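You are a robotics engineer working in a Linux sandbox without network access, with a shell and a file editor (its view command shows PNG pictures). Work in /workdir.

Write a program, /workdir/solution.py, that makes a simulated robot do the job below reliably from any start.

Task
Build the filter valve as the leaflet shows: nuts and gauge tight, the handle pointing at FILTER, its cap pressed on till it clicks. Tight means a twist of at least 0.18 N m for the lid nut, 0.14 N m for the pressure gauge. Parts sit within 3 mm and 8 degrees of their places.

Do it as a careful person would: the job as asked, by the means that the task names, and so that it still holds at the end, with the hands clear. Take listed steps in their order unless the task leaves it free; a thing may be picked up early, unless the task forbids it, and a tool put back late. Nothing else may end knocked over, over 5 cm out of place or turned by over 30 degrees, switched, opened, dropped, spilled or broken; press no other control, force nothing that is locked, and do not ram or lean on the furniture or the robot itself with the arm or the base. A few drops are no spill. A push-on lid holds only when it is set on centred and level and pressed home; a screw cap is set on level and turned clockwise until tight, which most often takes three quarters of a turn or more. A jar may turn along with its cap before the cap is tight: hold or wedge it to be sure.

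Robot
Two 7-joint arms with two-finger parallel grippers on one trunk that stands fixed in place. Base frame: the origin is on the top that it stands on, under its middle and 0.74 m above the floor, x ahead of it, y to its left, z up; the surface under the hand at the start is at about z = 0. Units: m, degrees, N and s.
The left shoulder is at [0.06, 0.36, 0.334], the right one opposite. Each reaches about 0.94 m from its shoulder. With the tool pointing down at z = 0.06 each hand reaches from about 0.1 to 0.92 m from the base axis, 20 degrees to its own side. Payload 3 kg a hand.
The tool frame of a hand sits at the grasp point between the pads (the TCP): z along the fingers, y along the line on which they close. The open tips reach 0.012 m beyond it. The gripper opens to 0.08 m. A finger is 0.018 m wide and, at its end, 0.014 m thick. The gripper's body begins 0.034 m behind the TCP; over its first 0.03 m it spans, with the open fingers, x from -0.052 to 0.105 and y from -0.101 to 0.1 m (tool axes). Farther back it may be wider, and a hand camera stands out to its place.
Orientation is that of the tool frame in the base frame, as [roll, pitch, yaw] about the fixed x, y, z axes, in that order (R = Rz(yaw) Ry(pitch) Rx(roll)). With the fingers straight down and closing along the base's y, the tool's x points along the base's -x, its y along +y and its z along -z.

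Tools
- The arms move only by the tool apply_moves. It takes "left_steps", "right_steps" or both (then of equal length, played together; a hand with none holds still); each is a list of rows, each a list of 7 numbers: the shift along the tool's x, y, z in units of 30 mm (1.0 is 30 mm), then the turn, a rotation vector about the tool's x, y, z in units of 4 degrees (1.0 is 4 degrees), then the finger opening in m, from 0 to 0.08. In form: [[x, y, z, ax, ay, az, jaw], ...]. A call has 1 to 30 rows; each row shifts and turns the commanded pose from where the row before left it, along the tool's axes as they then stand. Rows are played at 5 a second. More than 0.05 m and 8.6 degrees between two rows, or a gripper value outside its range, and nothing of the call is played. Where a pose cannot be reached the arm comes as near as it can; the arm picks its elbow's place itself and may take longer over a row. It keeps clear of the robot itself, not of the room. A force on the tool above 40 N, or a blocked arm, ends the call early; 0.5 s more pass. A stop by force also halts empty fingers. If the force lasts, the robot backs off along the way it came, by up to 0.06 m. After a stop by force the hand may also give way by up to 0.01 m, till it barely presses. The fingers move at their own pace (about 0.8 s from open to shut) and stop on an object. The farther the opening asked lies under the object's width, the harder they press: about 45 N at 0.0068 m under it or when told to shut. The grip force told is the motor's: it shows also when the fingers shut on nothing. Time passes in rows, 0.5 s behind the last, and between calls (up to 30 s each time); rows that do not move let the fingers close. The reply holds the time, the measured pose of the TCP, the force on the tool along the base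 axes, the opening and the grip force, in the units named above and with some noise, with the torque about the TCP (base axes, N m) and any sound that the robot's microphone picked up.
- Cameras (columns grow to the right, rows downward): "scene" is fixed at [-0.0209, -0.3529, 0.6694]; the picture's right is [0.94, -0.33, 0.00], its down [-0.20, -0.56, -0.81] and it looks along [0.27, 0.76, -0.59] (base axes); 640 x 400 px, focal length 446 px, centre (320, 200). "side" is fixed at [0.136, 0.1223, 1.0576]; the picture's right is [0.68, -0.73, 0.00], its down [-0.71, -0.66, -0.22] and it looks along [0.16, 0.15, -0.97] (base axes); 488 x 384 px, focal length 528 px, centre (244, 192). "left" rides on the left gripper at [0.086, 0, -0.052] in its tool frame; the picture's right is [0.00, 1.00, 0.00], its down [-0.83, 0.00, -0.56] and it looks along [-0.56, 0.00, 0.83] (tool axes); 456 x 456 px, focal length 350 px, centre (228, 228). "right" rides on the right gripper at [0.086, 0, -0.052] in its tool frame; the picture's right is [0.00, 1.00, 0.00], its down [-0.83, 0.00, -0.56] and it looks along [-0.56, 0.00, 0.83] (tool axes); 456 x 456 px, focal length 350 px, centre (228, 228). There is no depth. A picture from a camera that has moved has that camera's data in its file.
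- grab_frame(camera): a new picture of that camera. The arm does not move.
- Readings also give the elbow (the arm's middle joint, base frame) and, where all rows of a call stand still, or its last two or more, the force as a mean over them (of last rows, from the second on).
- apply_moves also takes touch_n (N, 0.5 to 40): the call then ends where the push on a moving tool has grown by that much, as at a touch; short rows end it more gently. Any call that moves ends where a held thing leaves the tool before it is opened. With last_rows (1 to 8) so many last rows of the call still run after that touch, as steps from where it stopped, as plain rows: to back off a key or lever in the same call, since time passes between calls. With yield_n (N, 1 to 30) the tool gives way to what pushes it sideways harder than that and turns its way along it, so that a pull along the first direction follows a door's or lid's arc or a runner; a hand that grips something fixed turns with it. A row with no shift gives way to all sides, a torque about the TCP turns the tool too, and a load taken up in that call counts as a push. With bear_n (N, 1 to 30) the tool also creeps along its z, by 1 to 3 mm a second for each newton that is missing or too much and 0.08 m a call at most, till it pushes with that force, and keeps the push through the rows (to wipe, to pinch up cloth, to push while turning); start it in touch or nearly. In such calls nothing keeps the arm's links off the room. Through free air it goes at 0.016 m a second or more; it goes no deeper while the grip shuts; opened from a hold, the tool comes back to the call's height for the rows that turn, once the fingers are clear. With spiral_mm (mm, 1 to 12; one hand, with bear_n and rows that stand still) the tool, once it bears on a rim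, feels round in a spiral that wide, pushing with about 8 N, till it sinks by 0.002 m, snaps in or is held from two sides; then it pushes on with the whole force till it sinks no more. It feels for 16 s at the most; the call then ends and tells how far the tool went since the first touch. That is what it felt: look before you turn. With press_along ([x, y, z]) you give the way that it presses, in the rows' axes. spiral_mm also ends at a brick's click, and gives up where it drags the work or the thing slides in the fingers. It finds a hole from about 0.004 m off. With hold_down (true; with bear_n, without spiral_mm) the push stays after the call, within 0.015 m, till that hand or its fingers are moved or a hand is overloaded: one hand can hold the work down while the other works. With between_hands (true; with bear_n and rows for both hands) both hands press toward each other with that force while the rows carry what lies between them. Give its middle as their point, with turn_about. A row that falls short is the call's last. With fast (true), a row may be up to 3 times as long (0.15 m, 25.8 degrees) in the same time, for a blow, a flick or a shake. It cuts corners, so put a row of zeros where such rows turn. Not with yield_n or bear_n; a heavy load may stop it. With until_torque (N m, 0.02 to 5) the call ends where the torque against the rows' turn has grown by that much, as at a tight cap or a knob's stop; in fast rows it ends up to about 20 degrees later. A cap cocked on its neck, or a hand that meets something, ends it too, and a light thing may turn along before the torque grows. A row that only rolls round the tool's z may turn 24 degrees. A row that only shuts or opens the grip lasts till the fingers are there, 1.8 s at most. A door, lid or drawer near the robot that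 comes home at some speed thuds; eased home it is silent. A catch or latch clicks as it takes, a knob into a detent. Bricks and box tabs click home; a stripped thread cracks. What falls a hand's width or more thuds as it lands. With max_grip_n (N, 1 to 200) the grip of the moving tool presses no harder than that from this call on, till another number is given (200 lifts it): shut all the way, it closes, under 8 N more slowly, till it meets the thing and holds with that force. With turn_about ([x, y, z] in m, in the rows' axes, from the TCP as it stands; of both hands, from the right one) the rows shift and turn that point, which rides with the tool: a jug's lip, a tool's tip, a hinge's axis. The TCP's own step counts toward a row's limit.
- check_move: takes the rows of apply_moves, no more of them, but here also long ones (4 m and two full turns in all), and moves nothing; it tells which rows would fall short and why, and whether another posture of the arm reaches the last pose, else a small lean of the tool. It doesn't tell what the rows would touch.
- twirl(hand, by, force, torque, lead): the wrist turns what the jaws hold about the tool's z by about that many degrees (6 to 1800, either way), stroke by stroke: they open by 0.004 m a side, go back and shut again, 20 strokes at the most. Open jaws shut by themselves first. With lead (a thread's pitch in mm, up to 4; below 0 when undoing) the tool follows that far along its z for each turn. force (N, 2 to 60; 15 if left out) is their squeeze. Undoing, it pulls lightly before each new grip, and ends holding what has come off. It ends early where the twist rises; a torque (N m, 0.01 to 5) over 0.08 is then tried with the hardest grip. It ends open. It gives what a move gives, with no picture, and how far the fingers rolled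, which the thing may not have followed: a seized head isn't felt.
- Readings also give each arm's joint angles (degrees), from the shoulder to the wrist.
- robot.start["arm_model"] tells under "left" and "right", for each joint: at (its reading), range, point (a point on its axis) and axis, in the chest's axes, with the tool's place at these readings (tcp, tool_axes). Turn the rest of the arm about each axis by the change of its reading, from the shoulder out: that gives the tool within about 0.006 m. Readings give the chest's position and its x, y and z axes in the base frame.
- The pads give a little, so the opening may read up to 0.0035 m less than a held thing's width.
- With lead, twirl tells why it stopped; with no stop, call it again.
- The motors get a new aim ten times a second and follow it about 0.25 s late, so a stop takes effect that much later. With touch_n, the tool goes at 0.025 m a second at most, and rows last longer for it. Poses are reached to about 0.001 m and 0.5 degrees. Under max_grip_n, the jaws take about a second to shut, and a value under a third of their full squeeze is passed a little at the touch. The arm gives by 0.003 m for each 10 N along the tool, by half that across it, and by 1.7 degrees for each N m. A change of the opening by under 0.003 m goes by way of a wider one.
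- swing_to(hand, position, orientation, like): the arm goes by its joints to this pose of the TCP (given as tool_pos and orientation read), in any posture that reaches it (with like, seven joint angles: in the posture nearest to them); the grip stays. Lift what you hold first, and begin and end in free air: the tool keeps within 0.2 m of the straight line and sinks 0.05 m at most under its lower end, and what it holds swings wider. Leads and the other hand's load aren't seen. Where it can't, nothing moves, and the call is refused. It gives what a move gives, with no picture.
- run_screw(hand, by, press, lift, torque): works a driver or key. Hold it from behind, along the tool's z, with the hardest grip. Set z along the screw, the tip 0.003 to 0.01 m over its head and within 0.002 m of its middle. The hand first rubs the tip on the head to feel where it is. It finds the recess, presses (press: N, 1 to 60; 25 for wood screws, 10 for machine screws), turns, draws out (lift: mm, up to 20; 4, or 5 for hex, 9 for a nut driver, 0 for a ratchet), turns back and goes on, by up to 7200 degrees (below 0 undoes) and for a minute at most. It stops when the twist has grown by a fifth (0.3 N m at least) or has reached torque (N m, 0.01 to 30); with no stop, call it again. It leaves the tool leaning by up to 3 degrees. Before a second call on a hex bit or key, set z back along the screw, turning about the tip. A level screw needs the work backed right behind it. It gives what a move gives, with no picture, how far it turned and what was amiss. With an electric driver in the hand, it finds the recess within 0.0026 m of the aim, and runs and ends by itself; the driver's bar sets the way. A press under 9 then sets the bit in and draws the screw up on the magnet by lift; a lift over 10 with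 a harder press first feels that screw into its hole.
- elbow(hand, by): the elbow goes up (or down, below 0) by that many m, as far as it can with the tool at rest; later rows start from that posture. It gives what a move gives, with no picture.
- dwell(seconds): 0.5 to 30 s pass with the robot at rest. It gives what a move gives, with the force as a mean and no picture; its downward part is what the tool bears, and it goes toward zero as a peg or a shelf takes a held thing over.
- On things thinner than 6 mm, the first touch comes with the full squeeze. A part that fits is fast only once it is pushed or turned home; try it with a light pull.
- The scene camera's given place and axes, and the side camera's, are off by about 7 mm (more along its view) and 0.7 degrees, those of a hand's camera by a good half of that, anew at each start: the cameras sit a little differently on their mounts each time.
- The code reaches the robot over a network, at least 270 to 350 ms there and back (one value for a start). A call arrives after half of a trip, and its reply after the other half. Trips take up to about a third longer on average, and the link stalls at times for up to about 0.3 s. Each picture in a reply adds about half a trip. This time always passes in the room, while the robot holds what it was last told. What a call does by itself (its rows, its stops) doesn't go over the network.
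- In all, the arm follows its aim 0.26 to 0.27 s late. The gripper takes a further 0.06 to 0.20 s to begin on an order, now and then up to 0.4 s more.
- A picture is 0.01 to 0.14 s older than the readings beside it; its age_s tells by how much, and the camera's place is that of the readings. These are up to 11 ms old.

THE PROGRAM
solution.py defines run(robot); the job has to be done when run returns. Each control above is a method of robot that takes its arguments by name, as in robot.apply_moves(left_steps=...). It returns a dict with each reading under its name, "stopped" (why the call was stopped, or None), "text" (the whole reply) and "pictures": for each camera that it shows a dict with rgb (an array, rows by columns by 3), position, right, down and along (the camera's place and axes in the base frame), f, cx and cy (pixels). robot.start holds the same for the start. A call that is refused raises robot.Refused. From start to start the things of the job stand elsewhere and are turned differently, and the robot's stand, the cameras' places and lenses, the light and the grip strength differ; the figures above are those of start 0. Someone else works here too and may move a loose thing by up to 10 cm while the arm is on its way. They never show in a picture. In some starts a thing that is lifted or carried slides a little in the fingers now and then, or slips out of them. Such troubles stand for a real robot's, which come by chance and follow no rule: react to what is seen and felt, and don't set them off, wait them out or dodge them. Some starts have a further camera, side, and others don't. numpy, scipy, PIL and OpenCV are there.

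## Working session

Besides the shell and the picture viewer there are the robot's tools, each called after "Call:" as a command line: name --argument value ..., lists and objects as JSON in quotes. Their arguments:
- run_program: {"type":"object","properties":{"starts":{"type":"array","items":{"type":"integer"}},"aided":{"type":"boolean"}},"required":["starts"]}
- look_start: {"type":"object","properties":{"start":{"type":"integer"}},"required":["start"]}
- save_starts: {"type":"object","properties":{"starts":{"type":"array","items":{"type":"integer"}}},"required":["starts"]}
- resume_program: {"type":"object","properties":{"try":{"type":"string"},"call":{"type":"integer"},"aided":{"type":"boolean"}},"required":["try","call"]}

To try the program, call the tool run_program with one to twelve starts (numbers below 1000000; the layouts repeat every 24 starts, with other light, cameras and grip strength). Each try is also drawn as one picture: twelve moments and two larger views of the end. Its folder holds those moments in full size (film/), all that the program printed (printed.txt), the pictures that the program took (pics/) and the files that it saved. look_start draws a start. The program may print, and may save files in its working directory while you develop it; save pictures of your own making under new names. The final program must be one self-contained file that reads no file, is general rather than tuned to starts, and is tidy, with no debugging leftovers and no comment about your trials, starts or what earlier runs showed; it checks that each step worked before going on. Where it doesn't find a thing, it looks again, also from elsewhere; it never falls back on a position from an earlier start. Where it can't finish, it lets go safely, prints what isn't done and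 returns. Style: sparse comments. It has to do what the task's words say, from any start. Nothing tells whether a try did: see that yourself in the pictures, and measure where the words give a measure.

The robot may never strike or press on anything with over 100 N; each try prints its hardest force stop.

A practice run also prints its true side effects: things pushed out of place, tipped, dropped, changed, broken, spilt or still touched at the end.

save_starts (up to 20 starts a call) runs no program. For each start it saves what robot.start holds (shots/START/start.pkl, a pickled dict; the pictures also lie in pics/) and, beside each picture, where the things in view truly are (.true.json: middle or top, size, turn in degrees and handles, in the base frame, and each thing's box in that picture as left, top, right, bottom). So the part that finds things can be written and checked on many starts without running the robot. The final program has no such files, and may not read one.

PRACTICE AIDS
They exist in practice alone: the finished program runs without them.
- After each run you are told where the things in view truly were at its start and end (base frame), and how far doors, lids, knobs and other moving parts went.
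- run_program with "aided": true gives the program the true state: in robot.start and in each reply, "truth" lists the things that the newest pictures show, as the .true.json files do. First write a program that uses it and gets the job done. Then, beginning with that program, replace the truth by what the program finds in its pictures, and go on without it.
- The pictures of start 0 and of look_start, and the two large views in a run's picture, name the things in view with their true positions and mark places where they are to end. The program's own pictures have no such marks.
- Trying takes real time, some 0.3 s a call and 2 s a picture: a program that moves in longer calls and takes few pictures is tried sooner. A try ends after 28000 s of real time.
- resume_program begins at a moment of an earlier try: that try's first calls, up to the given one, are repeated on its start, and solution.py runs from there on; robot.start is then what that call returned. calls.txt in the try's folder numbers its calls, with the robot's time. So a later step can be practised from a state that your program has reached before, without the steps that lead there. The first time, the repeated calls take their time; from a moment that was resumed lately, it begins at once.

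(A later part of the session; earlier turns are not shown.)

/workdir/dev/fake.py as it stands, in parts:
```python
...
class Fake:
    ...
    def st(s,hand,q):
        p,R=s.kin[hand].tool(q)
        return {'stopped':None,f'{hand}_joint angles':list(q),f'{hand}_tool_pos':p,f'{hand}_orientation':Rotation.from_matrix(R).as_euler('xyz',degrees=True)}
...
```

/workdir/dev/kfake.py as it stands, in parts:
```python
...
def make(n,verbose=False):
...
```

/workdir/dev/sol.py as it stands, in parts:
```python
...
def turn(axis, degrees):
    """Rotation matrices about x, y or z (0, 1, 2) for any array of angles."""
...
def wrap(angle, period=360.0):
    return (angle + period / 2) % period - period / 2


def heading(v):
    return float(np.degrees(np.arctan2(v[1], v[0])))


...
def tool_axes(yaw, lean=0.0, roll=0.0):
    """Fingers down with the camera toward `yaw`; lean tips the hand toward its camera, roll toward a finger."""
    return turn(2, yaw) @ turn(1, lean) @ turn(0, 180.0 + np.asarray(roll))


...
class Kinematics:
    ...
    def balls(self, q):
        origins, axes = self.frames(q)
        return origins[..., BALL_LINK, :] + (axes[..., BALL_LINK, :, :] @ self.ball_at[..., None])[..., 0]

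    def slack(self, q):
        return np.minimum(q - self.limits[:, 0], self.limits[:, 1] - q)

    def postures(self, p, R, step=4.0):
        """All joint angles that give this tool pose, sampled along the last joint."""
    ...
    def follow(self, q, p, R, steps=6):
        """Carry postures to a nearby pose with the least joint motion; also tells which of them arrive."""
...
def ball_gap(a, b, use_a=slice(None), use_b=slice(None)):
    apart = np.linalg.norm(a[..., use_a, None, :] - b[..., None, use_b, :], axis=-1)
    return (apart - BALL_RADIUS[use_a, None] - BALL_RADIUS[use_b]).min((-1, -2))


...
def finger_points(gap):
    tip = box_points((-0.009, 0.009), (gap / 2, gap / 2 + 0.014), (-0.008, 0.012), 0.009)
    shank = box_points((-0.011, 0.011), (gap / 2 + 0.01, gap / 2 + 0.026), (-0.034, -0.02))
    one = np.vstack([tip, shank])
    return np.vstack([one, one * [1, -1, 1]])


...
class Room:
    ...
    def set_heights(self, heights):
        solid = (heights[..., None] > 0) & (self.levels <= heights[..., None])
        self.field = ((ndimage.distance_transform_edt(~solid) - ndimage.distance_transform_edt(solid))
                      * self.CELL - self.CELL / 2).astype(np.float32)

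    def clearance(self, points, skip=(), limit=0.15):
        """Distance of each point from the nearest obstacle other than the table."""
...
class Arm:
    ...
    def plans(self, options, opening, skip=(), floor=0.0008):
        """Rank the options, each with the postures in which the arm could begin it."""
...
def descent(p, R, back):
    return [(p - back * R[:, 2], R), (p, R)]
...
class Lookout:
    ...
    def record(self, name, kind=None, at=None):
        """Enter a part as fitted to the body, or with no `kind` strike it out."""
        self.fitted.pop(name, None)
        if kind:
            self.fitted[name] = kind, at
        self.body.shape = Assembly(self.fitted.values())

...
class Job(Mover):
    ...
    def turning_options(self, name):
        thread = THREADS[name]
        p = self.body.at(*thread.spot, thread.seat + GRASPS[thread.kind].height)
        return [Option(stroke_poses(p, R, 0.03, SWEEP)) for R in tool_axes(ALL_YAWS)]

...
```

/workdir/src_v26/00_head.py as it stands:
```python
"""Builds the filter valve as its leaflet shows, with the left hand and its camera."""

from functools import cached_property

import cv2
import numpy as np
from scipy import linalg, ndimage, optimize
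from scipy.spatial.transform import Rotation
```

```bash
cd /workdir/dev; export OMP_NUM_THREADS=1; cat > t39.py <<'E'
from kfake import *
np.set_printoptions(precision=0,suppress=True,linewidth=200)
r,J,out,stat=make(0); A=J.arm; Hh=J.helper; b=J.body; J.room.parts=[b]; J.room.set_heights(np.where(J.room.grid[...,0]>.87,.1,0))
for n in list(STACK)[:6]: J.record(n,STACK[n][0],(0,0,STACK[n][3]))
for n,t in THREADS.items():
    if n!='gauge': J.record(n,'nut',(*t.spot,75))
def why(name):
    res=[]
    for o in J.turning_options(name):
        pts=np.array([p+np.vstack([PALM,finger_points(.036)])@R.T for p,R in o.poses]); c=J.room.clearance(pts).min()
        if c<.0008: continue
        first=A.kin.postures(*o.poses[0])
        if not len(first): continue
        chain,good=[first],True
        for p,R in o.poses[1:]:
            q,ok=A.kin.follow(chain[-1],p,R); chain.append(q); good=good&ok
        chain=np.array(chain); good&=A.kin.slack(chain).min((0,2))>3
        if not good.any(): continue
        B=A.kin.balls(chain[:,good]); own=ball_gap(B,B,LIMB,TRUNK).min(0)-.038; oth=ball_gap(B,Hh.kin.balls(Hh.q),~TRUNK).min(0)
        i=np.minimum(own,oth).argmax(); d=np.linalg.norm(B[:,i,:,None]-Hh.kin.balls(Hh.q),axis=-1)-BALL_RADIUS[:,None]-BALL_RADIUS; d[:,TRUNK]=9
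        _,u,v=np.unravel_index(d.argmin(),d.shape)
        res.append((min(own[i],oth[i]),'yaw%d c%d own%d oth%d(%d/%d)'%(wrap(heading(o.poses[0][1][:,0])-b.yaw),c*1000,own[i]*1000,oth[i]*1000,BALL_LINK[u],BALL_LINK[v])))
    return max(res)[1] if res else '-'
def test(x,y,yaw,hold,leans=(16,28,36,44)):
    b.p=np.array([x,y,0]); b.R=turn(2,yaw); at,w=HOLDS[hold]; A.state.update(r.st('left',RETIRED))
    for lean in leans:
        Hh.state.update(r.st('right',PARKED))
        P=Hh.plans([Option(descent(b.at(*at),tool_axes(b.yaw+heading(at),lean),.06))],(w+16)/1000)
        for c,o,q in P[:2]:
            q=Hh.kin.follow(q[None],*o.poses[1])[0][0]; Hh.state.update(r.st('right',q))
            print(x,y,yaw,hold,'lean',lean,'%.1f'%c,q,*[n[-1]+': '+why(n) for n,t in THREADS.items() if t.hold==hold])
if __name__=='__main__':
    test(.344,.072,-45,'post');test(.344,.072,150,'port');test(.38,.12,150,'port');test(.34,.09,-45,'post');test(.44,.23,135,'port')
E
python t39.py
```

```text
0.344 0.072 -45 post lean 16 0.8 [  73.   25.   -3.  134.  141.   -9. -116.] 3: yaw165 c2 own13 oth-10(7/5) 4: yaw85 c2 own94 oth14(5/5)
0.344 0.072 -45 post lean 16 0.9 [ 90.  24. -38. 154. -51. -14.  63.] 3: yaw165 c2 own52 oth50(7/7) 4: yaw105 c2 own94 oth50(7/7)
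0.344 0.072 -45 post lean 28 1.3 [ 120.   32.  -45.  142.  149.    9. -109.] 3: yaw165 c2 own17 oth27(7/5) 4: yaw105 c2 own94 oth60(7/7)
0.344 0.072 -45 post lean 28 1.6 [ -60.  -32.  135.  142.  149.    9. -109.] 3: yaw165 c2 own17 oth27(7/5) 4: yaw105 c2 own94 oth60(7/7)
0.344 0.072 -45 post lean 36 1.0 [  53.   17.    5.  146. -154.   21. -194.] 3: yaw165 c2 own56 oth61(5/6) 4: yaw105 c2 own94 oth69(7/7)
0.344 0.072 -45 post lean 36 2.1 [ -25.   53.   67.  154. -141.   49.  110.] 3: yaw165 c2 own70 oth69(7/7) 4: yaw105 c2 own94 oth69(7/7)
0.344 0.072 -45 post lean 44 1.4 [  60.   16.    1.  150. -158.   32. -187.] 3: yaw-175 c2 own57 oth58(5/6) 4: yaw105 c2 own94 oth77(7/7)
0.344 0.072 -45 post lean 44 1.4 [  20.   20.   36.  152. -154.   37. -203.] 3: yaw165 c2 own58 oth59(5/6) 4: yaw105 c2 own94 oth77(7/7)
0.344 0.072 150 port lean 28 2.0 [  98.   28.  -33.  140.  145.   16. -131.] 1: yaw0 c2 own44 oth-5(7/5) 2: yaw-90 c2 own94 oth34(7/5) e: yaw-50 c11 own43 oth44(5/5)
0.344 0.072 150 port lean 28 2.0 [ -16.   45.   54.  144. -136.   25.   95.] 1: yaw0 c2 own41 oth40(7/7) 2: yaw-90 c2 own95 oth40(7/7) e: yaw-60 c5 own82 oth84(5/6)
0.38 0.12 150 port lean 28 1.9 [  77.   31.  -15.  128.  143.    7. -136.] 1: yaw0 c2 own44 oth0(7/5) 2: yaw-90 c2 own97 oth28(7/5) e: yaw-60 c5 own52 oth52(5/5)
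0.38 0.12 150 port lean 28 1.9 [   2.   40.   41.  132. -131.   16.  100.] 1: yaw0 c2 own45 oth40(7/7) 2: yaw-90 c2 own96 oth40(7/7) e: yaw-60 c5 own83 oth82(5/6)
0.34 0.09 -45 post lean 16 0.8 [ 87.  22. -31. 154. -41. -12.  55.] 3: yaw165 c2 own50 oth50(7/7) 4: yaw105 c2 own89 oth50(7/7)
0.34 0.09 -45 post lean 16 0.8 [  72.   26.   -1.  130.  142.  -11. -117.] 3: yaw165 c2 own3 oth-10(7/5) 4: yaw95 c2 own82 oth11(5/5)
0.34 0.09 -45 post lean 28 1.3 [ 117.   32.  -42.  138.  150.    7. -110.] 3: yaw175 c2 own6 oth14(5/5) 4: yaw105 c2 own81 oth59(5/5)
0.34 0.09 -45 post lean 28 1.3 [ -20.   50.   66.  150. -126.   44.  103.] 3: yaw165 c2 own56 oth54(5/6) 4: yaw105 c2 own89 oth60(7/7)
0.34 0.09 -45 post lean 36 1.1 [  69.   19.   -8.  143. -154.   18. -190.] 3: yaw175 c2 own50 oth60(7/7) 4: yaw105 c2 own81 oth69(7/7)
0.34 0.09 -45 post lean 36 1.6 [ -25.   59.   68.  153. -139.   54.  106.] 3: yaw165 c2 own66 oth69(7/7) 4: yaw105 c2 own89 oth69(7/7)
0.34 0.09 -45 post lean 44 0.9 [  44.   18.   17.  149. -153.   33. -196.] 3: yaw175 c2 own50 oth69(7/7) 4: yaw105 c2 own89 oth77(7/7)
0.34 0.09 -45 post lean 44 1.7 [ -27.   64.   66.  156. -152.   61.  110.] 3: yaw175 c2 own67 oth69(7/7) 4: yaw105 c2 own89 oth77(7/7)
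0.44 0.23 135 port lean 28 1.8 [ 74.  41. -13. 125.   8. -11.  14.] 1: yaw5 c2 own59 oth36(7/7) 2: yaw-95 c2 own112 oth36(7/7) e: yaw-45 c14 own100 oth100(7/7)
0.44 0.23 135 port lean 28 1.8 [ 76.  42. -21. 123. -30. -11.  49.] 1: yaw5 c2 own59 oth36(7/7) 2: yaw-95 c2 own112 oth36(7/7) e: yaw-45 c14 own100 oth100(7/7)
```

```bash
cd /workdir && wc -l src/*.py && cat build.sh && cat ed.py && ls dev | head -100 && tail -n 30 dev/o1.txt dev/o2.txt
```

```text
   12 src/00_head.py
  134 src/10_kin.py
  162 src/20_parts.py
  213 src/30_vision.py
   95 src/35_find.py
  360 src/40_arm.py
  178 src/50_look.py
  313 src/55_hands.py
  417 src/60_job.py
 1884 total
cat /workdir/src/*.py > /workdir/dev/sol.py
def sub(path,a,b,n=1):
    s=open(path).read(); assert s.count(a)>=1,(path,a); open(path,'w').write(s.replace(a,b) if n==0 else s.replace(a,b,n))
def between(path,a,b,new):
    s=open(path).read(); i=s.index(a); j=s.index(b,i); open(path,'w').write(s[:i]+new+s[j:])
P,V,F,A,L,H,J=['/workdir/src/'+n for n in('20_parts.py','30_vision.py','35_find.py','40_arm.py','50_look.py','55_hands.py','60_job.py')]
__pycache__
ba.py
crop.py
devjob.py
ex.py
fake.py
kfake.py
main1.py
meas.py
mfit.py
o1.txt
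o2.txt
post.pkl
sol.py
sv.py
t1.py
t10.py
t11.py
t12.py
t13.py
t14.py
t15.py
t16.py
t17.py
t18.py
t19.py
t2.py
t20.py
t21.py
t22.py
t23.py
t24.py
t25.py
t3.py
t30.py
t31.py
t32.py
t33.py
t34.py
t35.py
t36.py
t37.py
t38.py
t39.py
t4.py
t5.py
t6.py
t7.py
t8.py
t9.py
th.py
to.py
tr.py
tr2.py
truth.py
tv.py
==> dev/o1.txt <==
0 [0.45 0.54] gasket-tilt50 sea:4/30°/24; MOVE[0.38 0.62] -61 1:3/47°/26; 3:10/7°/15; !nut 4:no way for the arm to get th !nut 4:no way for the arm to get th MOVE[0.38 0.52] -60 MOVE[0.42 0.18] -44 MOVE[0.38 0.12] 149 !nut 1:no way for the arm to get th MOVE[0.34 0.09] 149 collar-tilt10 col:10/3°/20; handle-tilt22 swings 208 52s
2 [0.37 0.28] seat-tilt10 sea:12/14°/20; spr:4/42°/31; 2:4/41°/35; MOVE[0.38 0.12] -45 MOVE[0.38 0.12] 150 !nut 1:no way for the arm to get th MOVE[0.34 0.09] 150 col:4/39°/32; !fit_handle:the handle cannot be reached MOVE[0.31 0.06] 149 handle-tilt15 cap-tilt50 swings 195 53s
4 [0.33 0.62] gasket-tilt10 gas:8/43°/24; rotor-tilt10 seat-tilt10 sea:11/3°/20; 2:4/43°/26; 4:2/42°/23; MOVE[0.3  0.02] -45 MOVE[0.3  0.04] 165 !nut 1:no way for the arm to get th MOVE[ 0.3  -0.01] 164 MOVE[ 0.33 -0.01] 150 !nut 1:no way for the arm to get th MOVE[ 0.3  -0.04] 149 MOVE[0.33 0.07] 150 col:5/41°/36; handle-tilt8 swings 226 58s
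6 [0.44 0.3 ] sea:5/37°/25; sea:4/37°/24; MOVE[0.46 0.3 ] -40 !nut 4:no way for the arm to get th !nut 4:no way for the arm to get th MOVE[0.34 0.15] -39 MOVE[0.34 0.09] -44 !nut 3:no way for the arm to get th MOVE[0.31 0.06] -45 !nut 3:no way for the arm to get th MOVE[0.28 0.02] -45 MOVE[0.28 0.02] 165 !nut 2:no way for the arm to get th MOVE[ 0.31 -0.01] 164 !nut 1:no way for the arm to get th MOVE[ 0.28 -0.04] 164 MOVE[ 0.36 -0.02] 150 !nut 1:no way for the arm to get th MOVE[ 0.33 -0.06] 150 MOVE[0.34 0.02] 150 !nut 1:no way for the arm to get th MOVE[ 0.33 -0.06] 150 MOVE[ 0.42 -0.06] 119 collar-tilt26 handle-tilt8 cap-tilt20 cap:13/5°/19; swings 285 64s
8 [0.38 0.59] rotor-tilt10 rot:13/7°/21; sea:4/37°/23; MOVE[0.44 0.23] -45 MOVE[0.44 0.23] 135 collar-tilt50 col:10/3°/20; handle-tilt15 swings 171 46s
10 [0.38 0.57] spring-tilt50 1:4/16°/31; MOVE[0.44 0.23] -29 MOVE[0.44 0.23] 135 gauge-tilt20 collar-tilt10 col:12/3°/20; handle-tilt8 swings 171 45s
12 [0.33 0.22] gas:10/10°/14; spring-tilt10 !upper seat:the seat cannot be reached MOVE[0.38 0.2 ] -115 seat-tilt50 MOVE[0.31 0.06] -45 !nut 3:no way for the arm to get th MOVE[0.28 0.02] -45 MOVE[0.28 0.02] 165 !nut 2:no way for the arm to get th MOVE[ 0.28 -0.02] 164 MOVE[0.34 0.09] 135 col:5/36°/30; !fit_handle:the handle cannot be reached MOVE[0.34 0.15] 135 handle-tilt41 cap:10/26°/19; swings 214 55s
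14 [0.38 0.62] rot:5/45°/31; !upper seat:the seat cannot be reached MOVE[0.34 0.65] -90 seat-tilt20 2:11/7°/15; MOVE[0.36 0.1 ] -45 MOVE[0.36 0.1 ] 149 !nut 1:no way for the arm to get th MOVE[0.33 0.07] 149 col:4/26°/24; handle-tilt22 swings 207 52s
16 [0.35 0.28] seat-tilt20 2:11/8°/16; MOVE[0.34 0.09] -45 !nut 3:no way for the arm to get th MOVE[0.31 0.06] -44 !nut 3:no way for the arm to get th MOVE[0.28 0.02] -45 MOVE[0.28 0.02] 165 !nut 2:no way for the arm to get th MOVE[ 0.31 -0.01] 164 !nut 1:no way for the arm to get th MOVE[ 0.28 -0.04] 164 MOVE[ 0.36 -0.02] 150 !nut 1:no way for the arm to get th MOVE[ 0.33 -0.06] 150 MOVE[0.34 0.02] 150 !nut 1:no way for the arm to get th MOVE[ 0.33 -0.06] 150 MOVE[0.38 0.06] 150 !nut 1:no way for the arm to get th FAILED tightening nut 1 swings 233 54s
18 [0.38 0.57] gasket-tilt50 gas:10/1°/14; rot:5/50°/36; spr:4/38°/24; !upper seat:the seat cannot be reached MOVE[0.33 0.6 ] -90 seat-tilt26 2:11/8°/15; MOVE[0.36 0.1 ] -45 MOVE[0.36 0.1 ] 150 !nut 1:no way for the arm to get th MOVE[0.33 0.07] 149 col:10/8°/20; handle-tilt8 cap:10/4°/20; swings 212 59s
20 [0.36 0.29] rotor-tilt20 MOVE[0.39 0.18] 43 nut-tilt40 MOVE[0.36 0.1 ] -29 MOVE[0.36 0.1 ] 134 gauge-tilt10 col:4/42°/28; !fit_handle:the handle cannot be reached MOVE[0.33 0.07] 134 !fit_handle:the handle cannot be reached MOVE[0.3  0.04] 134 handle-tilt8 cap-tilt10 cap:6/42°/27; swings 160 52s

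==> dev/o2.txt <==
1 [0.32 0.57] gasket-tilt50 gas:14/3°/18; rotor-tilt50 rot:10/1°/21; spr:2/42°/24; seat-tilt50 sea:12/3°/20; nut-tilt10 nut-tilt10 MOVE[0.3  0.04] -45 !nut 3:no way for the arm to get th MOVE[0.3  0.09] -45 MOVE[0.33 0.07] -45 !nut 3:no way for the arm to get th MOVE[0.25 0.06] -44 MOVE[0.33 0.01] -44 !nut 3:no way for the arm to get th MOVE[ 0.3  -0.02] -45 MOVE[ 0.36 -0.02] -45 !nut 3:no way for the arm to get th FAILED tightening nut 3 swings 201 53s
3 [0.33 0.62] gasket-tilt10 gas:14/6°/14; rotor-tilt10 rot:17/12°/21; spring-tilt20 spr:10/1°/19; nut-tilt10 2:4/39°/25; MOVE[0.3  0.02] -45 MOVE[0.3  0.04] 165 !nut 1:no way for the arm to get th MOVE[ 0.3  -0.01] 164 MOVE[ 0.33 -0.01] 150 !nut 1:no way for the arm to get th MOVE[ 0.3  -0.04] 149 MOVE[0.33 0.07] 150 gauge-tilt26 collar-tilt50 col:12/4°/20; swings 251 61s
5 [0.38 0.6 ] rot:11/22°/21; sea:4/38°/25; spring-tilt50 spr:10/1°/20; MOVE[0.36 0.1 ] -45 MOVE[0.36 0.1 ] 149 !nut 1:no way for the arm to get th MOVE[0.33 0.07] 149 gauge-tilt26 collar-tilt10 col:6/32°/24; swings 209 51s
7 [0.35 0.6 ] gasket-tilt50 rot:11/22°/21; sea:4/25°/24; 3:5/45°/29; !nut 4:no way for the arm to get th MOVE[0.34 0.09] -45 !nut 3:no way for the arm to get th MOVE[0.31 0.06] -45 !nut 3:no way for the arm to get th MOVE[0.28 0.02] -45 MOVE[0.28 0.02] 165 !nut 2:no way for the arm to get th MOVE[ 0.31 -0.01] 164 !nut 1:no way for the arm to get th MOVE[ 0.28 -0.04] 164 MOVE[0.34 0.02] 150 !nut 1:no way for the arm to get th MOVE[ 0.34 -0.04] 150 !nut 1:no way for the arm to get th MOVE[ 0.31 -0.07] 150 MOVE[0.39 0.14] 150 !nut 1:no way for the arm to get th FAILED tightening nut 1 swings 230 48s
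9 [0.38 0.27] gas:10/11°/14; seat-tilt50 spr:3/51°/31; nut-tilt50 !nut 2:no way for the arm to get th 2:14/2°/14; MOVE[0.34 0.09] -45 !nut 3:no way for the arm to get th MOVE[0.31 0.06] -44 !nut 3:no way for the arm to get th MOVE[0.34 0.02] -44 !nut 3:no way for the arm to get th MOVE[ 0.31 -0.01] -44 MOVE[ 0.34 -0.02] 149 !nut 2:no way for the arm to get th MOVE[ 0.38 -0.06] 150 !nut 2:no way for the arm to get th MOVE[ 0.34 -0.09] 149 MOVE[0.28 0.02] 150 !park_helper:the right arm cannot be park !park_helper:the right arm cannot be park !park_helper:the right arm cannot be park !park_helper:the right arm cannot be park FAILED letting go of the body swings 235 75s
11 [0.38 0.27] sea:3/41°/27; seat-tilt10 sea:12/11°/19; nut-tilt20 2:12/6°/12; MOVE[0.36 0.1 ] -45 MOVE[0.36 0.1 ] 149 !nut 1:no way for the arm to get th MOVE[0.33 0.07] 149 col:4/43°/28; handle-tilt37 cap-tilt50 swings 198 50s
13 [0.38 0.57] gasket-tilt10 gas:10/2°/14; rot:5/52°/37; !upper seat:the seat cannot be reached MOVE[0.34 0.6 ] -90 seat-tilt20 2:10/8°/15; MOVE[0.44 0.23] -45 MOVE[0.44 0.23] 135 collar-tilt10 col:12/5°/20; handle-tilt22 swings 179 50s
15 [0.29 0.62] gasket-tilt10 gas:14/9°/15; rotor-tilt0 rot:17/19°/21; spring-tilt50 4:11/9°/13; MOVE[0.3  0.02] -45 MOVE[0.3  0.04] 165 !nut 1:no way for the arm to get th MOVE[ 0.3  -0.01] 164 MOVE[ 0.33 -0.01] 150 !nut 1:no way for the arm to get th MOVE[ 0.3  -0.04] 149 MOVE[0.33 0.07] 150 col:4/25°/24; handle-tilt18 han:13/7°/21; cap:10/7°/20; swings 252 61s
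17 [0.37 0.59] seat-tilt50 3:13/1°/15; MOVE[0.44 0.23] -45 MOVE[0.36 0.1 ] 150 !nut 1:no way for the arm to get th MOVE[0.33 0.07] 149 collar-tilt50 handle-tilt22 swings 206 54s
```

```bash
cd /workdir && cat src/00_head.py src/10_kin.py src/20_parts.py
```

```text
"""Builds the filter valve as its leaflet shows, with the left hand and its camera."""

from collections import namedtuple
from contextlib import suppress
from functools import cached_property

import cv2
import numpy as np
from scipy import linalg, ndimage, optimize
from scipy.spatial.transform import Rotation


# ---------------------------------------------------------------- geometry

def turn(axis, degrees):
    """Rotation matrices about x, y or z (0, 1, 2) for any array of angles."""
    a = np.radians(np.asarray(degrees, float))
    i, j = (axis + 1) % 3, (axis + 2) % 3
    m = np.zeros(a.shape + (3, 3))
    m[..., axis, axis] = 1
    m[..., i, i] = m[..., j, j] = np.cos(a)
    m[..., j, i] = np.sin(a)
    m[..., i, j] = -np.sin(a)
    return m


def wrap(angle, period=360.0):
    return (angle + period / 2) % period - period / 2


def heading(v):
    return float(np.degrees(np.arctan2(v[1], v[0])))


def unit(degrees):
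    return turn(2, degrees)[..., 0]


def rotvec(m):
    return Rotation.from_matrix(m).as_rotvec(degrees=True)


def from_rotvec(v):
    return Rotation.from_rotvec(v, degrees=True).as_matrix()


def tool_axes(yaw, lean=0.0, roll=0.0):
    """Fingers down with the camera toward `yaw`; lean tips the hand toward its camera, roll toward a finger."""
    return turn(2, yaw) @ turn(1, lean) @ turn(0, 180.0 + np.asarray(roll))


# ---------------------------------------------------------------- arm model

UPPER, CRANK, FOREARM, WRIST, FLANGE = 0.316, 0.0825, 0.384, 0.088, 0.207

# Balls round the links of the right arm, which the left one mirrors: (link, x, y, z, radius).
BALLS = np.array([
    (1, 0, 0, -0.16, 0.058), (1, 0, -0.03, -0.09, 0.06), (1, 0, -0.07, 0, 0.06), (1, 0, 0, 0, 0.058),
    (2, 0, 0.07, 0, 0.06), (2, 0, 0.03, 0.09, 0.06), (2, 0, 0, 0.16, 0.058),
    (3, 0, 0, 0.22, 0.058), (3, 0.045, 0.03, 0.275, 0.058),
    (4, 0, 0.055, 0, 0.056), (4, 0, -0.055, 0, 0.056), (4, -0.04, -0.03, 0.045, 0.058), (4, -0.0825, 0, 0.1, 0.058),
    (5, 0, 0, -0.225, 0.058), (5, 0, 0.045, -0.16, 0.04), (5, 0, 0.08, -0.09, 0.035), (5, 0, 0.075, 0, 0.055),
    (6, 0, 0, 0, 0.052), (6, -0.088, 0, -0.035, 0.048), (6, -0.088, 0, 0.02, 0.048),
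    (7, 0, 0, -0.125, 0.047), (7, 0.09, 0, -0.058, 0.02), (7, -0.035, 0, -0.065, 0.02), (7, 0, 0, -0.005, 0.018),
    *[(7, 0, y, z, 0.03) for y in (-0.075, -0.025, 0.025, 0.075) for z in (-0.062, -0.1)]])
BALL_LINK, BALL_AT, BALL_RADIUS = BALLS[:, 0].astype(int), BALLS[:, 1:4], BALLS[:, 4]
TRUNK, LIMB = BALL_LINK <= 2, BALL_LINK >= 5


class Kinematics:
    def __init__(self, start, hand):
        model = start["arm_model"][hand]
        self.shoulder = np.array(model["point"][0]) + start["chest position"]
        self.limits = np.array(model["range"], float)
        side = np.sign(model["axis"][0][2])
        self.sign = np.array([side, 1, side, 1, side, 1, side])
        self.ball_at = BALL_AT * [1, side, 1]

    def frames(self, q):
        """Origins and axes of the stand, the six links and the tool."""
        a = np.asarray(q, float) * self.sign
        axes = [np.broadcast_to(np.eye(3), a.shape[:-1] + (3, 3))]
        for joint in range(7):
            axes.append(axes[-1] @ turn(1 if joint % 2 else 2, a[..., joint]))
        shoulder = np.broadcast_to(self.shoulder, a.shape[:-1] + (3,))
        elbow = shoulder + axes[3] @ [CRANK, 0, UPPER]
        wrist = elbow + axes[4] @ [-CRANK, 0, FOREARM]
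        tcp = wrist + axes[6] @ [-WRIST, 0, FLANGE]
        return np.stack([shoulder] * 4 + [elbow, wrist, wrist, tcp], -2), np.stack(axes, -3)

    def tool(self, q):
        origins, axes = self.frames(q)
        return origins[..., 7, :], axes[..., 7, :, :]

    def balls(self, q):
        origins, axes = self.frames(q)
        return origins[..., BALL_LINK, :] + (axes[..., BALL_LINK, :, :] @ self.ball_at[..., None])[..., 0]

    def slack(self, q):
        return np.minimum(q - self.limits[:, 0], self.limits[:, 1] - q)

    def postures(self, p, R, step=4.0):
        """All joint angles that give this tool pose, sampled along the last joint."""
        q7 = np.arange(self.limits[6, 0] + step / 2, self.limits[6, 1], step) * self.sign[6]
        R6 = R @ turn(2, -q7)
        reach = p - R6 @ [-WRIST, 0, FLANGE] - self.shoulder
        l1, l2 = np.hypot(UPPER, CRANK), np.hypot(FOREARM, CRANK)
        found = []
        with np.errstate(invalid="ignore"):
            bend = np.arccos(((reach ** 2).sum(1) - l1 ** 2 - l2 ** 2) / (2 * l1 * l2))
            q4 = np.degrees(np.arctan(CRANK / UPPER) + np.arctan(CRANK / FOREARM) + bend)
            v4 = turn(1, -q4) @ [CRANK, 0, UPPER] + [-CRANK, 0, FOREARM]
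            v6 = np.einsum("nij,ni->nj", R6, reach)
            spread = np.arccos(v4[:, 2] / np.hypot(v6[:, 0], v6[:, 2]))
            for way in (-1, 1):
                q6 = wrap(np.degrees(way * spread - np.arctan2(v6[:, 0], v6[:, 2])) - 70) + 70
                u = np.einsum("nij,nj->ni", turn(1, q6), v6)
                q5 = wrap(np.degrees(np.arctan2(0, v4[:, 0]) - np.arctan2(u[:, 1], u[:, 0])))
                R3 = R6 @ turn(1, -q6) @ turn(2, -q5) @ turn(1, -q4)
                for s in (-1, 1):
                    q1 = np.degrees(np.arctan2(s * R3[:, 1, 2], s * R3[:, 0, 2]))
                    q2 = s * np.degrees(np.arccos(R3[:, 2, 2]))
                    q3 = np.degrees(np.arctan2(s * R3[:, 2, 1], -s * R3[:, 2, 0]))
                    found.append(np.stack([q1, q2, q3, q4, q5, q6, q7], 1) * self.sign)
            found = np.concatenate(found)
            return found[(self.slack(found) > 0).all(1)]

    def follow(self, q, p, R, steps=6):
        """Carry postures to a nearby pose with the least joint motion; also tells which of them arrive."""
        q = np.array(q, float)
        for left in [*range(steps, 0, -1), 1, 1]:
            origins, axes = self.frames(q)
            tcp = origins[:, 7]
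            joint = np.stack([axes[:, k + 1, :, 1 if k % 2 else 2] for k in range(7)], 1) * self.sign[:, None]
            J = np.concatenate([np.cross(joint, tcp[:, None] - origins[:, 1:]), 0.2 * joint], 2)
            miss = np.c_[p - tcp, 0.2 * np.radians(rotvec(R @ axes[:, 7].transpose(0, 2, 1)))]
            push = np.linalg.solve(J.transpose(0, 2, 1) @ J + 1e-5 * np.eye(6), miss[..., None] / left)
            q = q + np.degrees(J @ push)[..., 0]
        return q, np.linalg.norm(miss, axis=1) < 0.002


def ball_gap(a, b, use_a=slice(None), use_b=slice(None)):
    apart = np.linalg.norm(a[..., use_a, None, :] - b[..., None, use_b, :], axis=-1)
    return (apart - BALL_RADIUS[use_a, None] - BALL_RADIUS[use_b]).min((-1, -2))


# ---------------------------------------------------------------- the parts

class Shape:
    """A part in its own frame (given in mm): upright cylinders, and the circles and lines that show as edges."""

    def __init__(self, solids, rims=(), lines=(), sides=()):
        self.solids = self.opaque = np.array(solids, float).reshape(-1, 5) / 1000
        self.sides = np.array(sides, float).reshape(-1, 5) / 1000
        points, tangents = [np.zeros((0, 3))], [np.zeros((0, 3))]
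        for x, y, r, z in rims:
            angles = np.linspace(0, 360, int(np.clip(4 * r, 20, 110)), endpoint=False)
            points.append([x, y, z] + r * unit(angles))
            tangents.append(unit(angles + 90))
        for x0, y0, x1, y1, z in lines:
            run = np.array([x1 - x0, y1 - y0, 0.0])
            share = np.linspace(0.1, 0.9, max(3, int(np.linalg.norm(run) / 2)))
            points.append([x0, y0, z] + share[:, None] * run)
            tangents.append(np.tile(run / np.linalg.norm(run), (len(share), 1)))
        self.points, self.tangents = np.vstack(points) / 1000, np.vstack(tangents)
        self.radius = (np.hypot(*self.solids[:, :2].T) + self.solids[:, 2]).max()
        self.height = self.solids[:, 4].max()

    @property
    def footprint(self):
        """Points round the part's outline, at the level of its foot."""
        return np.vstack([[x, y, 0] + r * unit(np.linspace(0, 360, int(400 * r) + 5, endpoint=False))
                          for x, y, r in np.unique(self.solids[:, :3], axis=0)])

    @cached_property
    def hull(self):
        """Points round both ends of each cylinder."""
        return np.vstack([[x, y, z] + r * unit(np.arange(0, 360, 15 if r > 0.02 else 30))
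                          for x, y, r, *ends in self.solids for z in ends])

    def edges(self, eye):
        """Edge points and their directions as seen from `eye`, with the cylinders' outlines."""
        points, tangents = [self.points], [self.tangents]
        for x, y, r, z0, z1 in self.sides:
            toward = eye[:2] - [x, y]
            far = np.linalg.norm(toward)
            if far > 2 * r:
                heights = np.arange(z0 + 0.001, z1, 0.0015)[:, None] * [0, 0, 1]
                for way in (-1, 1):
                    points.append([x, y, 0] + r * unit(heading(toward) + way * np.degrees(np.arccos(r / far))) + heights)
                    tangents.append(np.tile([0.0, 0, 1], (len(heights), 1)))
        return np.vstack(points), np.vstack(tangents)


class Assembly(Shape):
    """The body together with the parts that have been fitted to it."""

    def __init__(self, fitted=()):
        super().__init__(BODY_SOLIDS, BODY_RIMS)
        for kind, at in fitted:
            shape, at = SHAPES[kind], np.array(at) / 1000
            shift = np.array([at[0], at[1], 0, at[2], at[2]])
            self.solids = self.opaque = np.vstack([self.solids, shape.solids + shift])
            self.sides = np.vstack([self.sides, shape.sides + shift])
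            self.points = np.vstack([self.points, shape.points + at])
            self.tangents = np.vstack([self.tangents, shape.tangents])
        self.height = self.solids[:, 4].max()


class Coil(Shape):
    def __init__(self, r, wire, pitch, top, turns):
        super().__init__([(0, 0, r + wire, 0, top + wire)])
        self.wire, self.angles = wire / 1000, np.linspace(-360 * turns, 0, int(60 * turns))
        self.middle = (r * unit(self.angles) + (top + pitch * self.angles / 360)[:, None] * [0, 0, 1]) / 1000
        self.along = unit(self.angles + 90) + [0, 0, pitch / (2 * np.pi * r)]
        self.opaque = np.zeros((0, 5))

    def edges(self, eye):
        """The outlines of the wire's end turns, where they stand against the background."""
        out = np.cross(self.along, eye - self.middle)
        out *= self.wire / np.linalg.norm(out, axis=1, keepdims=True)
        facing = unit(self.angles) @ unit(heading(eye))
        top, bottom = self.angles > -355, self.angles < self.angles[0] + 355
        outer, inner = (top & (facing < 0.2)) | (bottom & (facing > 0.2)), top & (facing > 0.3)
        return (np.vstack([(self.middle + out)[outer], (self.middle - out)[inner]]),
                np.vstack([self.along[outer], self.along[inner]]))


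def outline(corners, z):
    return [(*a, *b, z) for a, b in zip(corners, corners[1:] + corners[:1])]


def mirrored(half):
    return half + [(-x, y) for x, y in reversed(half) if x]


def ring(r, hole, h):
    return Shape([(0, 0, r, 0, h)], [(0, 0, r - 0.1, 0.5), (0, 0, r, h - 0.4), (0, 0, hole, h)])


def spokes():
    for angle in range(90, 450, 72):
        out, across = unit(angle)[:2], unit(angle + 90)[:2]
        for way in (-2.6, 2.6):
            yield (*(13 * out + way * across), *(46 * out + way * across), 5)


# The gauge post, the lid's FILTER mark and the handle's tip all lie toward -y.
STUDS = [(59.25, -41.47), (-59.25, -41.47), (-46.47, 55.39), (46.47, 55.39)]
POST = (0, -102.4)
PORTS = [(72, 0), (-72, 0), (0, 72)]
BODY_SOLIDS = ([(0, 0, 60, 0, 66), (*POST, 10.8, 25, 61.5), (*POST, 4.5, 0, 68.5), (0, -80, 10, 25, 46)]
               + [(*s, 12.4, 54, 66) for s in STUDS] + [(*s, 4, 0, 82) for s in STUDS]
               + [(*p, 24, 0, 48) for p in PORTS])
BODY_RIMS = ([(0, 0, 59.9, 66.1), (0, 0, 55.1, 66.1), (*POST, 10.8, 61.5), (*POST, 3.9, 68.5)]
             + [(*s, 12.36, 66) for s in STUDS] + [(*s, 3.2, 82) for s in STUDS])
SECTOR = [(17.5, 9, 42, 22.3, 8.5), (42, 22.3, 47.5, 0, 8.5), (21, 7, 41, 17.5, 15.5)]
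HANDLE_OUTLINE = mirrored([(0, -33.8), (15, -12), (15, 14), (9, 25.5), (9.8, 81), (4, 88)])

SHAPES = {
    "gasket": Shape([(0, 0, 53.3, 0, 5), (0, 0, 11, 0, 17)],
                    [(0, 0, 53.1, 5), (0, 0, 47.1, 5), (0, 0, 10.9, 17), (0, 0, 4.2, 17)], spokes()),
    "rotor": Shape([(0, 0, 51.3, 0, 8.5), (0, 0, 16.5, 0, 23), (0, 0, 8, 0, 94), (0, 0, 2.5, 0, 100.5)],
                   [(0, 0, 51.2, 8.5), (0, 0, 16.4, 23)],
                   [(x0 * x, y0 * y, x1 * x, y1 * y, z) for x0, y0, x1, y1, z in SECTOR for x in (-1, 1) for y in (-1, 1)],
                   [(0, 0, 7.7, 30, 74)]),
    "seat": ring(17, 9.6, 8),
    "collar": ring(21.3, 8.2, 8),
    "spring": Coil(12.9, 1.4, 4.0, 17.8, 4),
    "lid": Shape([(0, 0, 60.7, 0, 14), (0, 0, 24.5, 0, 56)] + [(*s, 12.4, 6, 14) for s in STUDS],
                 [(0, 0, 60.6, 14), (0, 0, 24.4, 56), (0, 0, 8.4, 56)]
                 + [(*s, r, 14) for s in STUDS for r in (12.4, 4.55)]),
    "nut": Shape([(0, 0, 12.4, 0, 16)], [(0, 0, 12.2, 16), (0, 0, 4.3, 16), (0, 0, 6.2, 16)]),
    "gauge": Shape([(0, 0, 21, 11, 30), (0, 0, 12, 0, 11)], [(0, 0, 19.4, 30.2)], sides=[(0, 0, 21, 12, 28)]),
    "handle": Shape([(0, 0, 15, 0, 18), (0, -17, 9, 0, 18)] + [(0, y, 9, 0, 18) for y in range(20, 81, 12)],
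                    lines=outline(HANDLE_OUTLINE, 17.8) + outline(mirrored([(5.6, -8.5), (5.6, 8.5)]), 18)
                    + outline(mirrored([(0, -29.7), (5.3, -19.3)]), 18)),
    "cap": Shape([(0, 0, 12.3, 0, 11.5)], [(0, 0, 12.3, 0.3), (0, 0, 11.7, 11.4)], sides=[(0, 0, 12.3, 0, 10)]),
}


# The turn after which a part looks the same again; the round ones are left out.
PERIODS = {"body": 360, "gasket": 72, "rotor": 180, "spring": 360, "lid": 360, "handle": 360}


class Part:
    def __init__(self, kind, xy, yaw=0.0):
        self.kind, self.shape = kind, Assembly() if kind == "body" else SHAPES[kind]
        self.p, self.R = np.array([xy[0], xy[1], 0.0]), turn(2, yaw)
        self.freedom, self.score = [0, 1, 5] if kind in PERIODS else [0, 1], 0.0

    @property
    def yaw(self):
        return heading(self.R[:, 0])

    @property
    def upright(self):
        return self.R[2, 2] > 0.999

    def at(self, x=0.0, y=0.0, z=0.0):
        """The place of a point given in the part's own mm."""
        return self.p + self.R @ [x, y, z] / 1000

    def cylinders(self):
        s = self.shape.solids
        return np.c_[self.p[:2] + s[:, :2] @ self.R[:2, :2].T, s[:, 2], s[:, 3:] + self.p[2]]
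```

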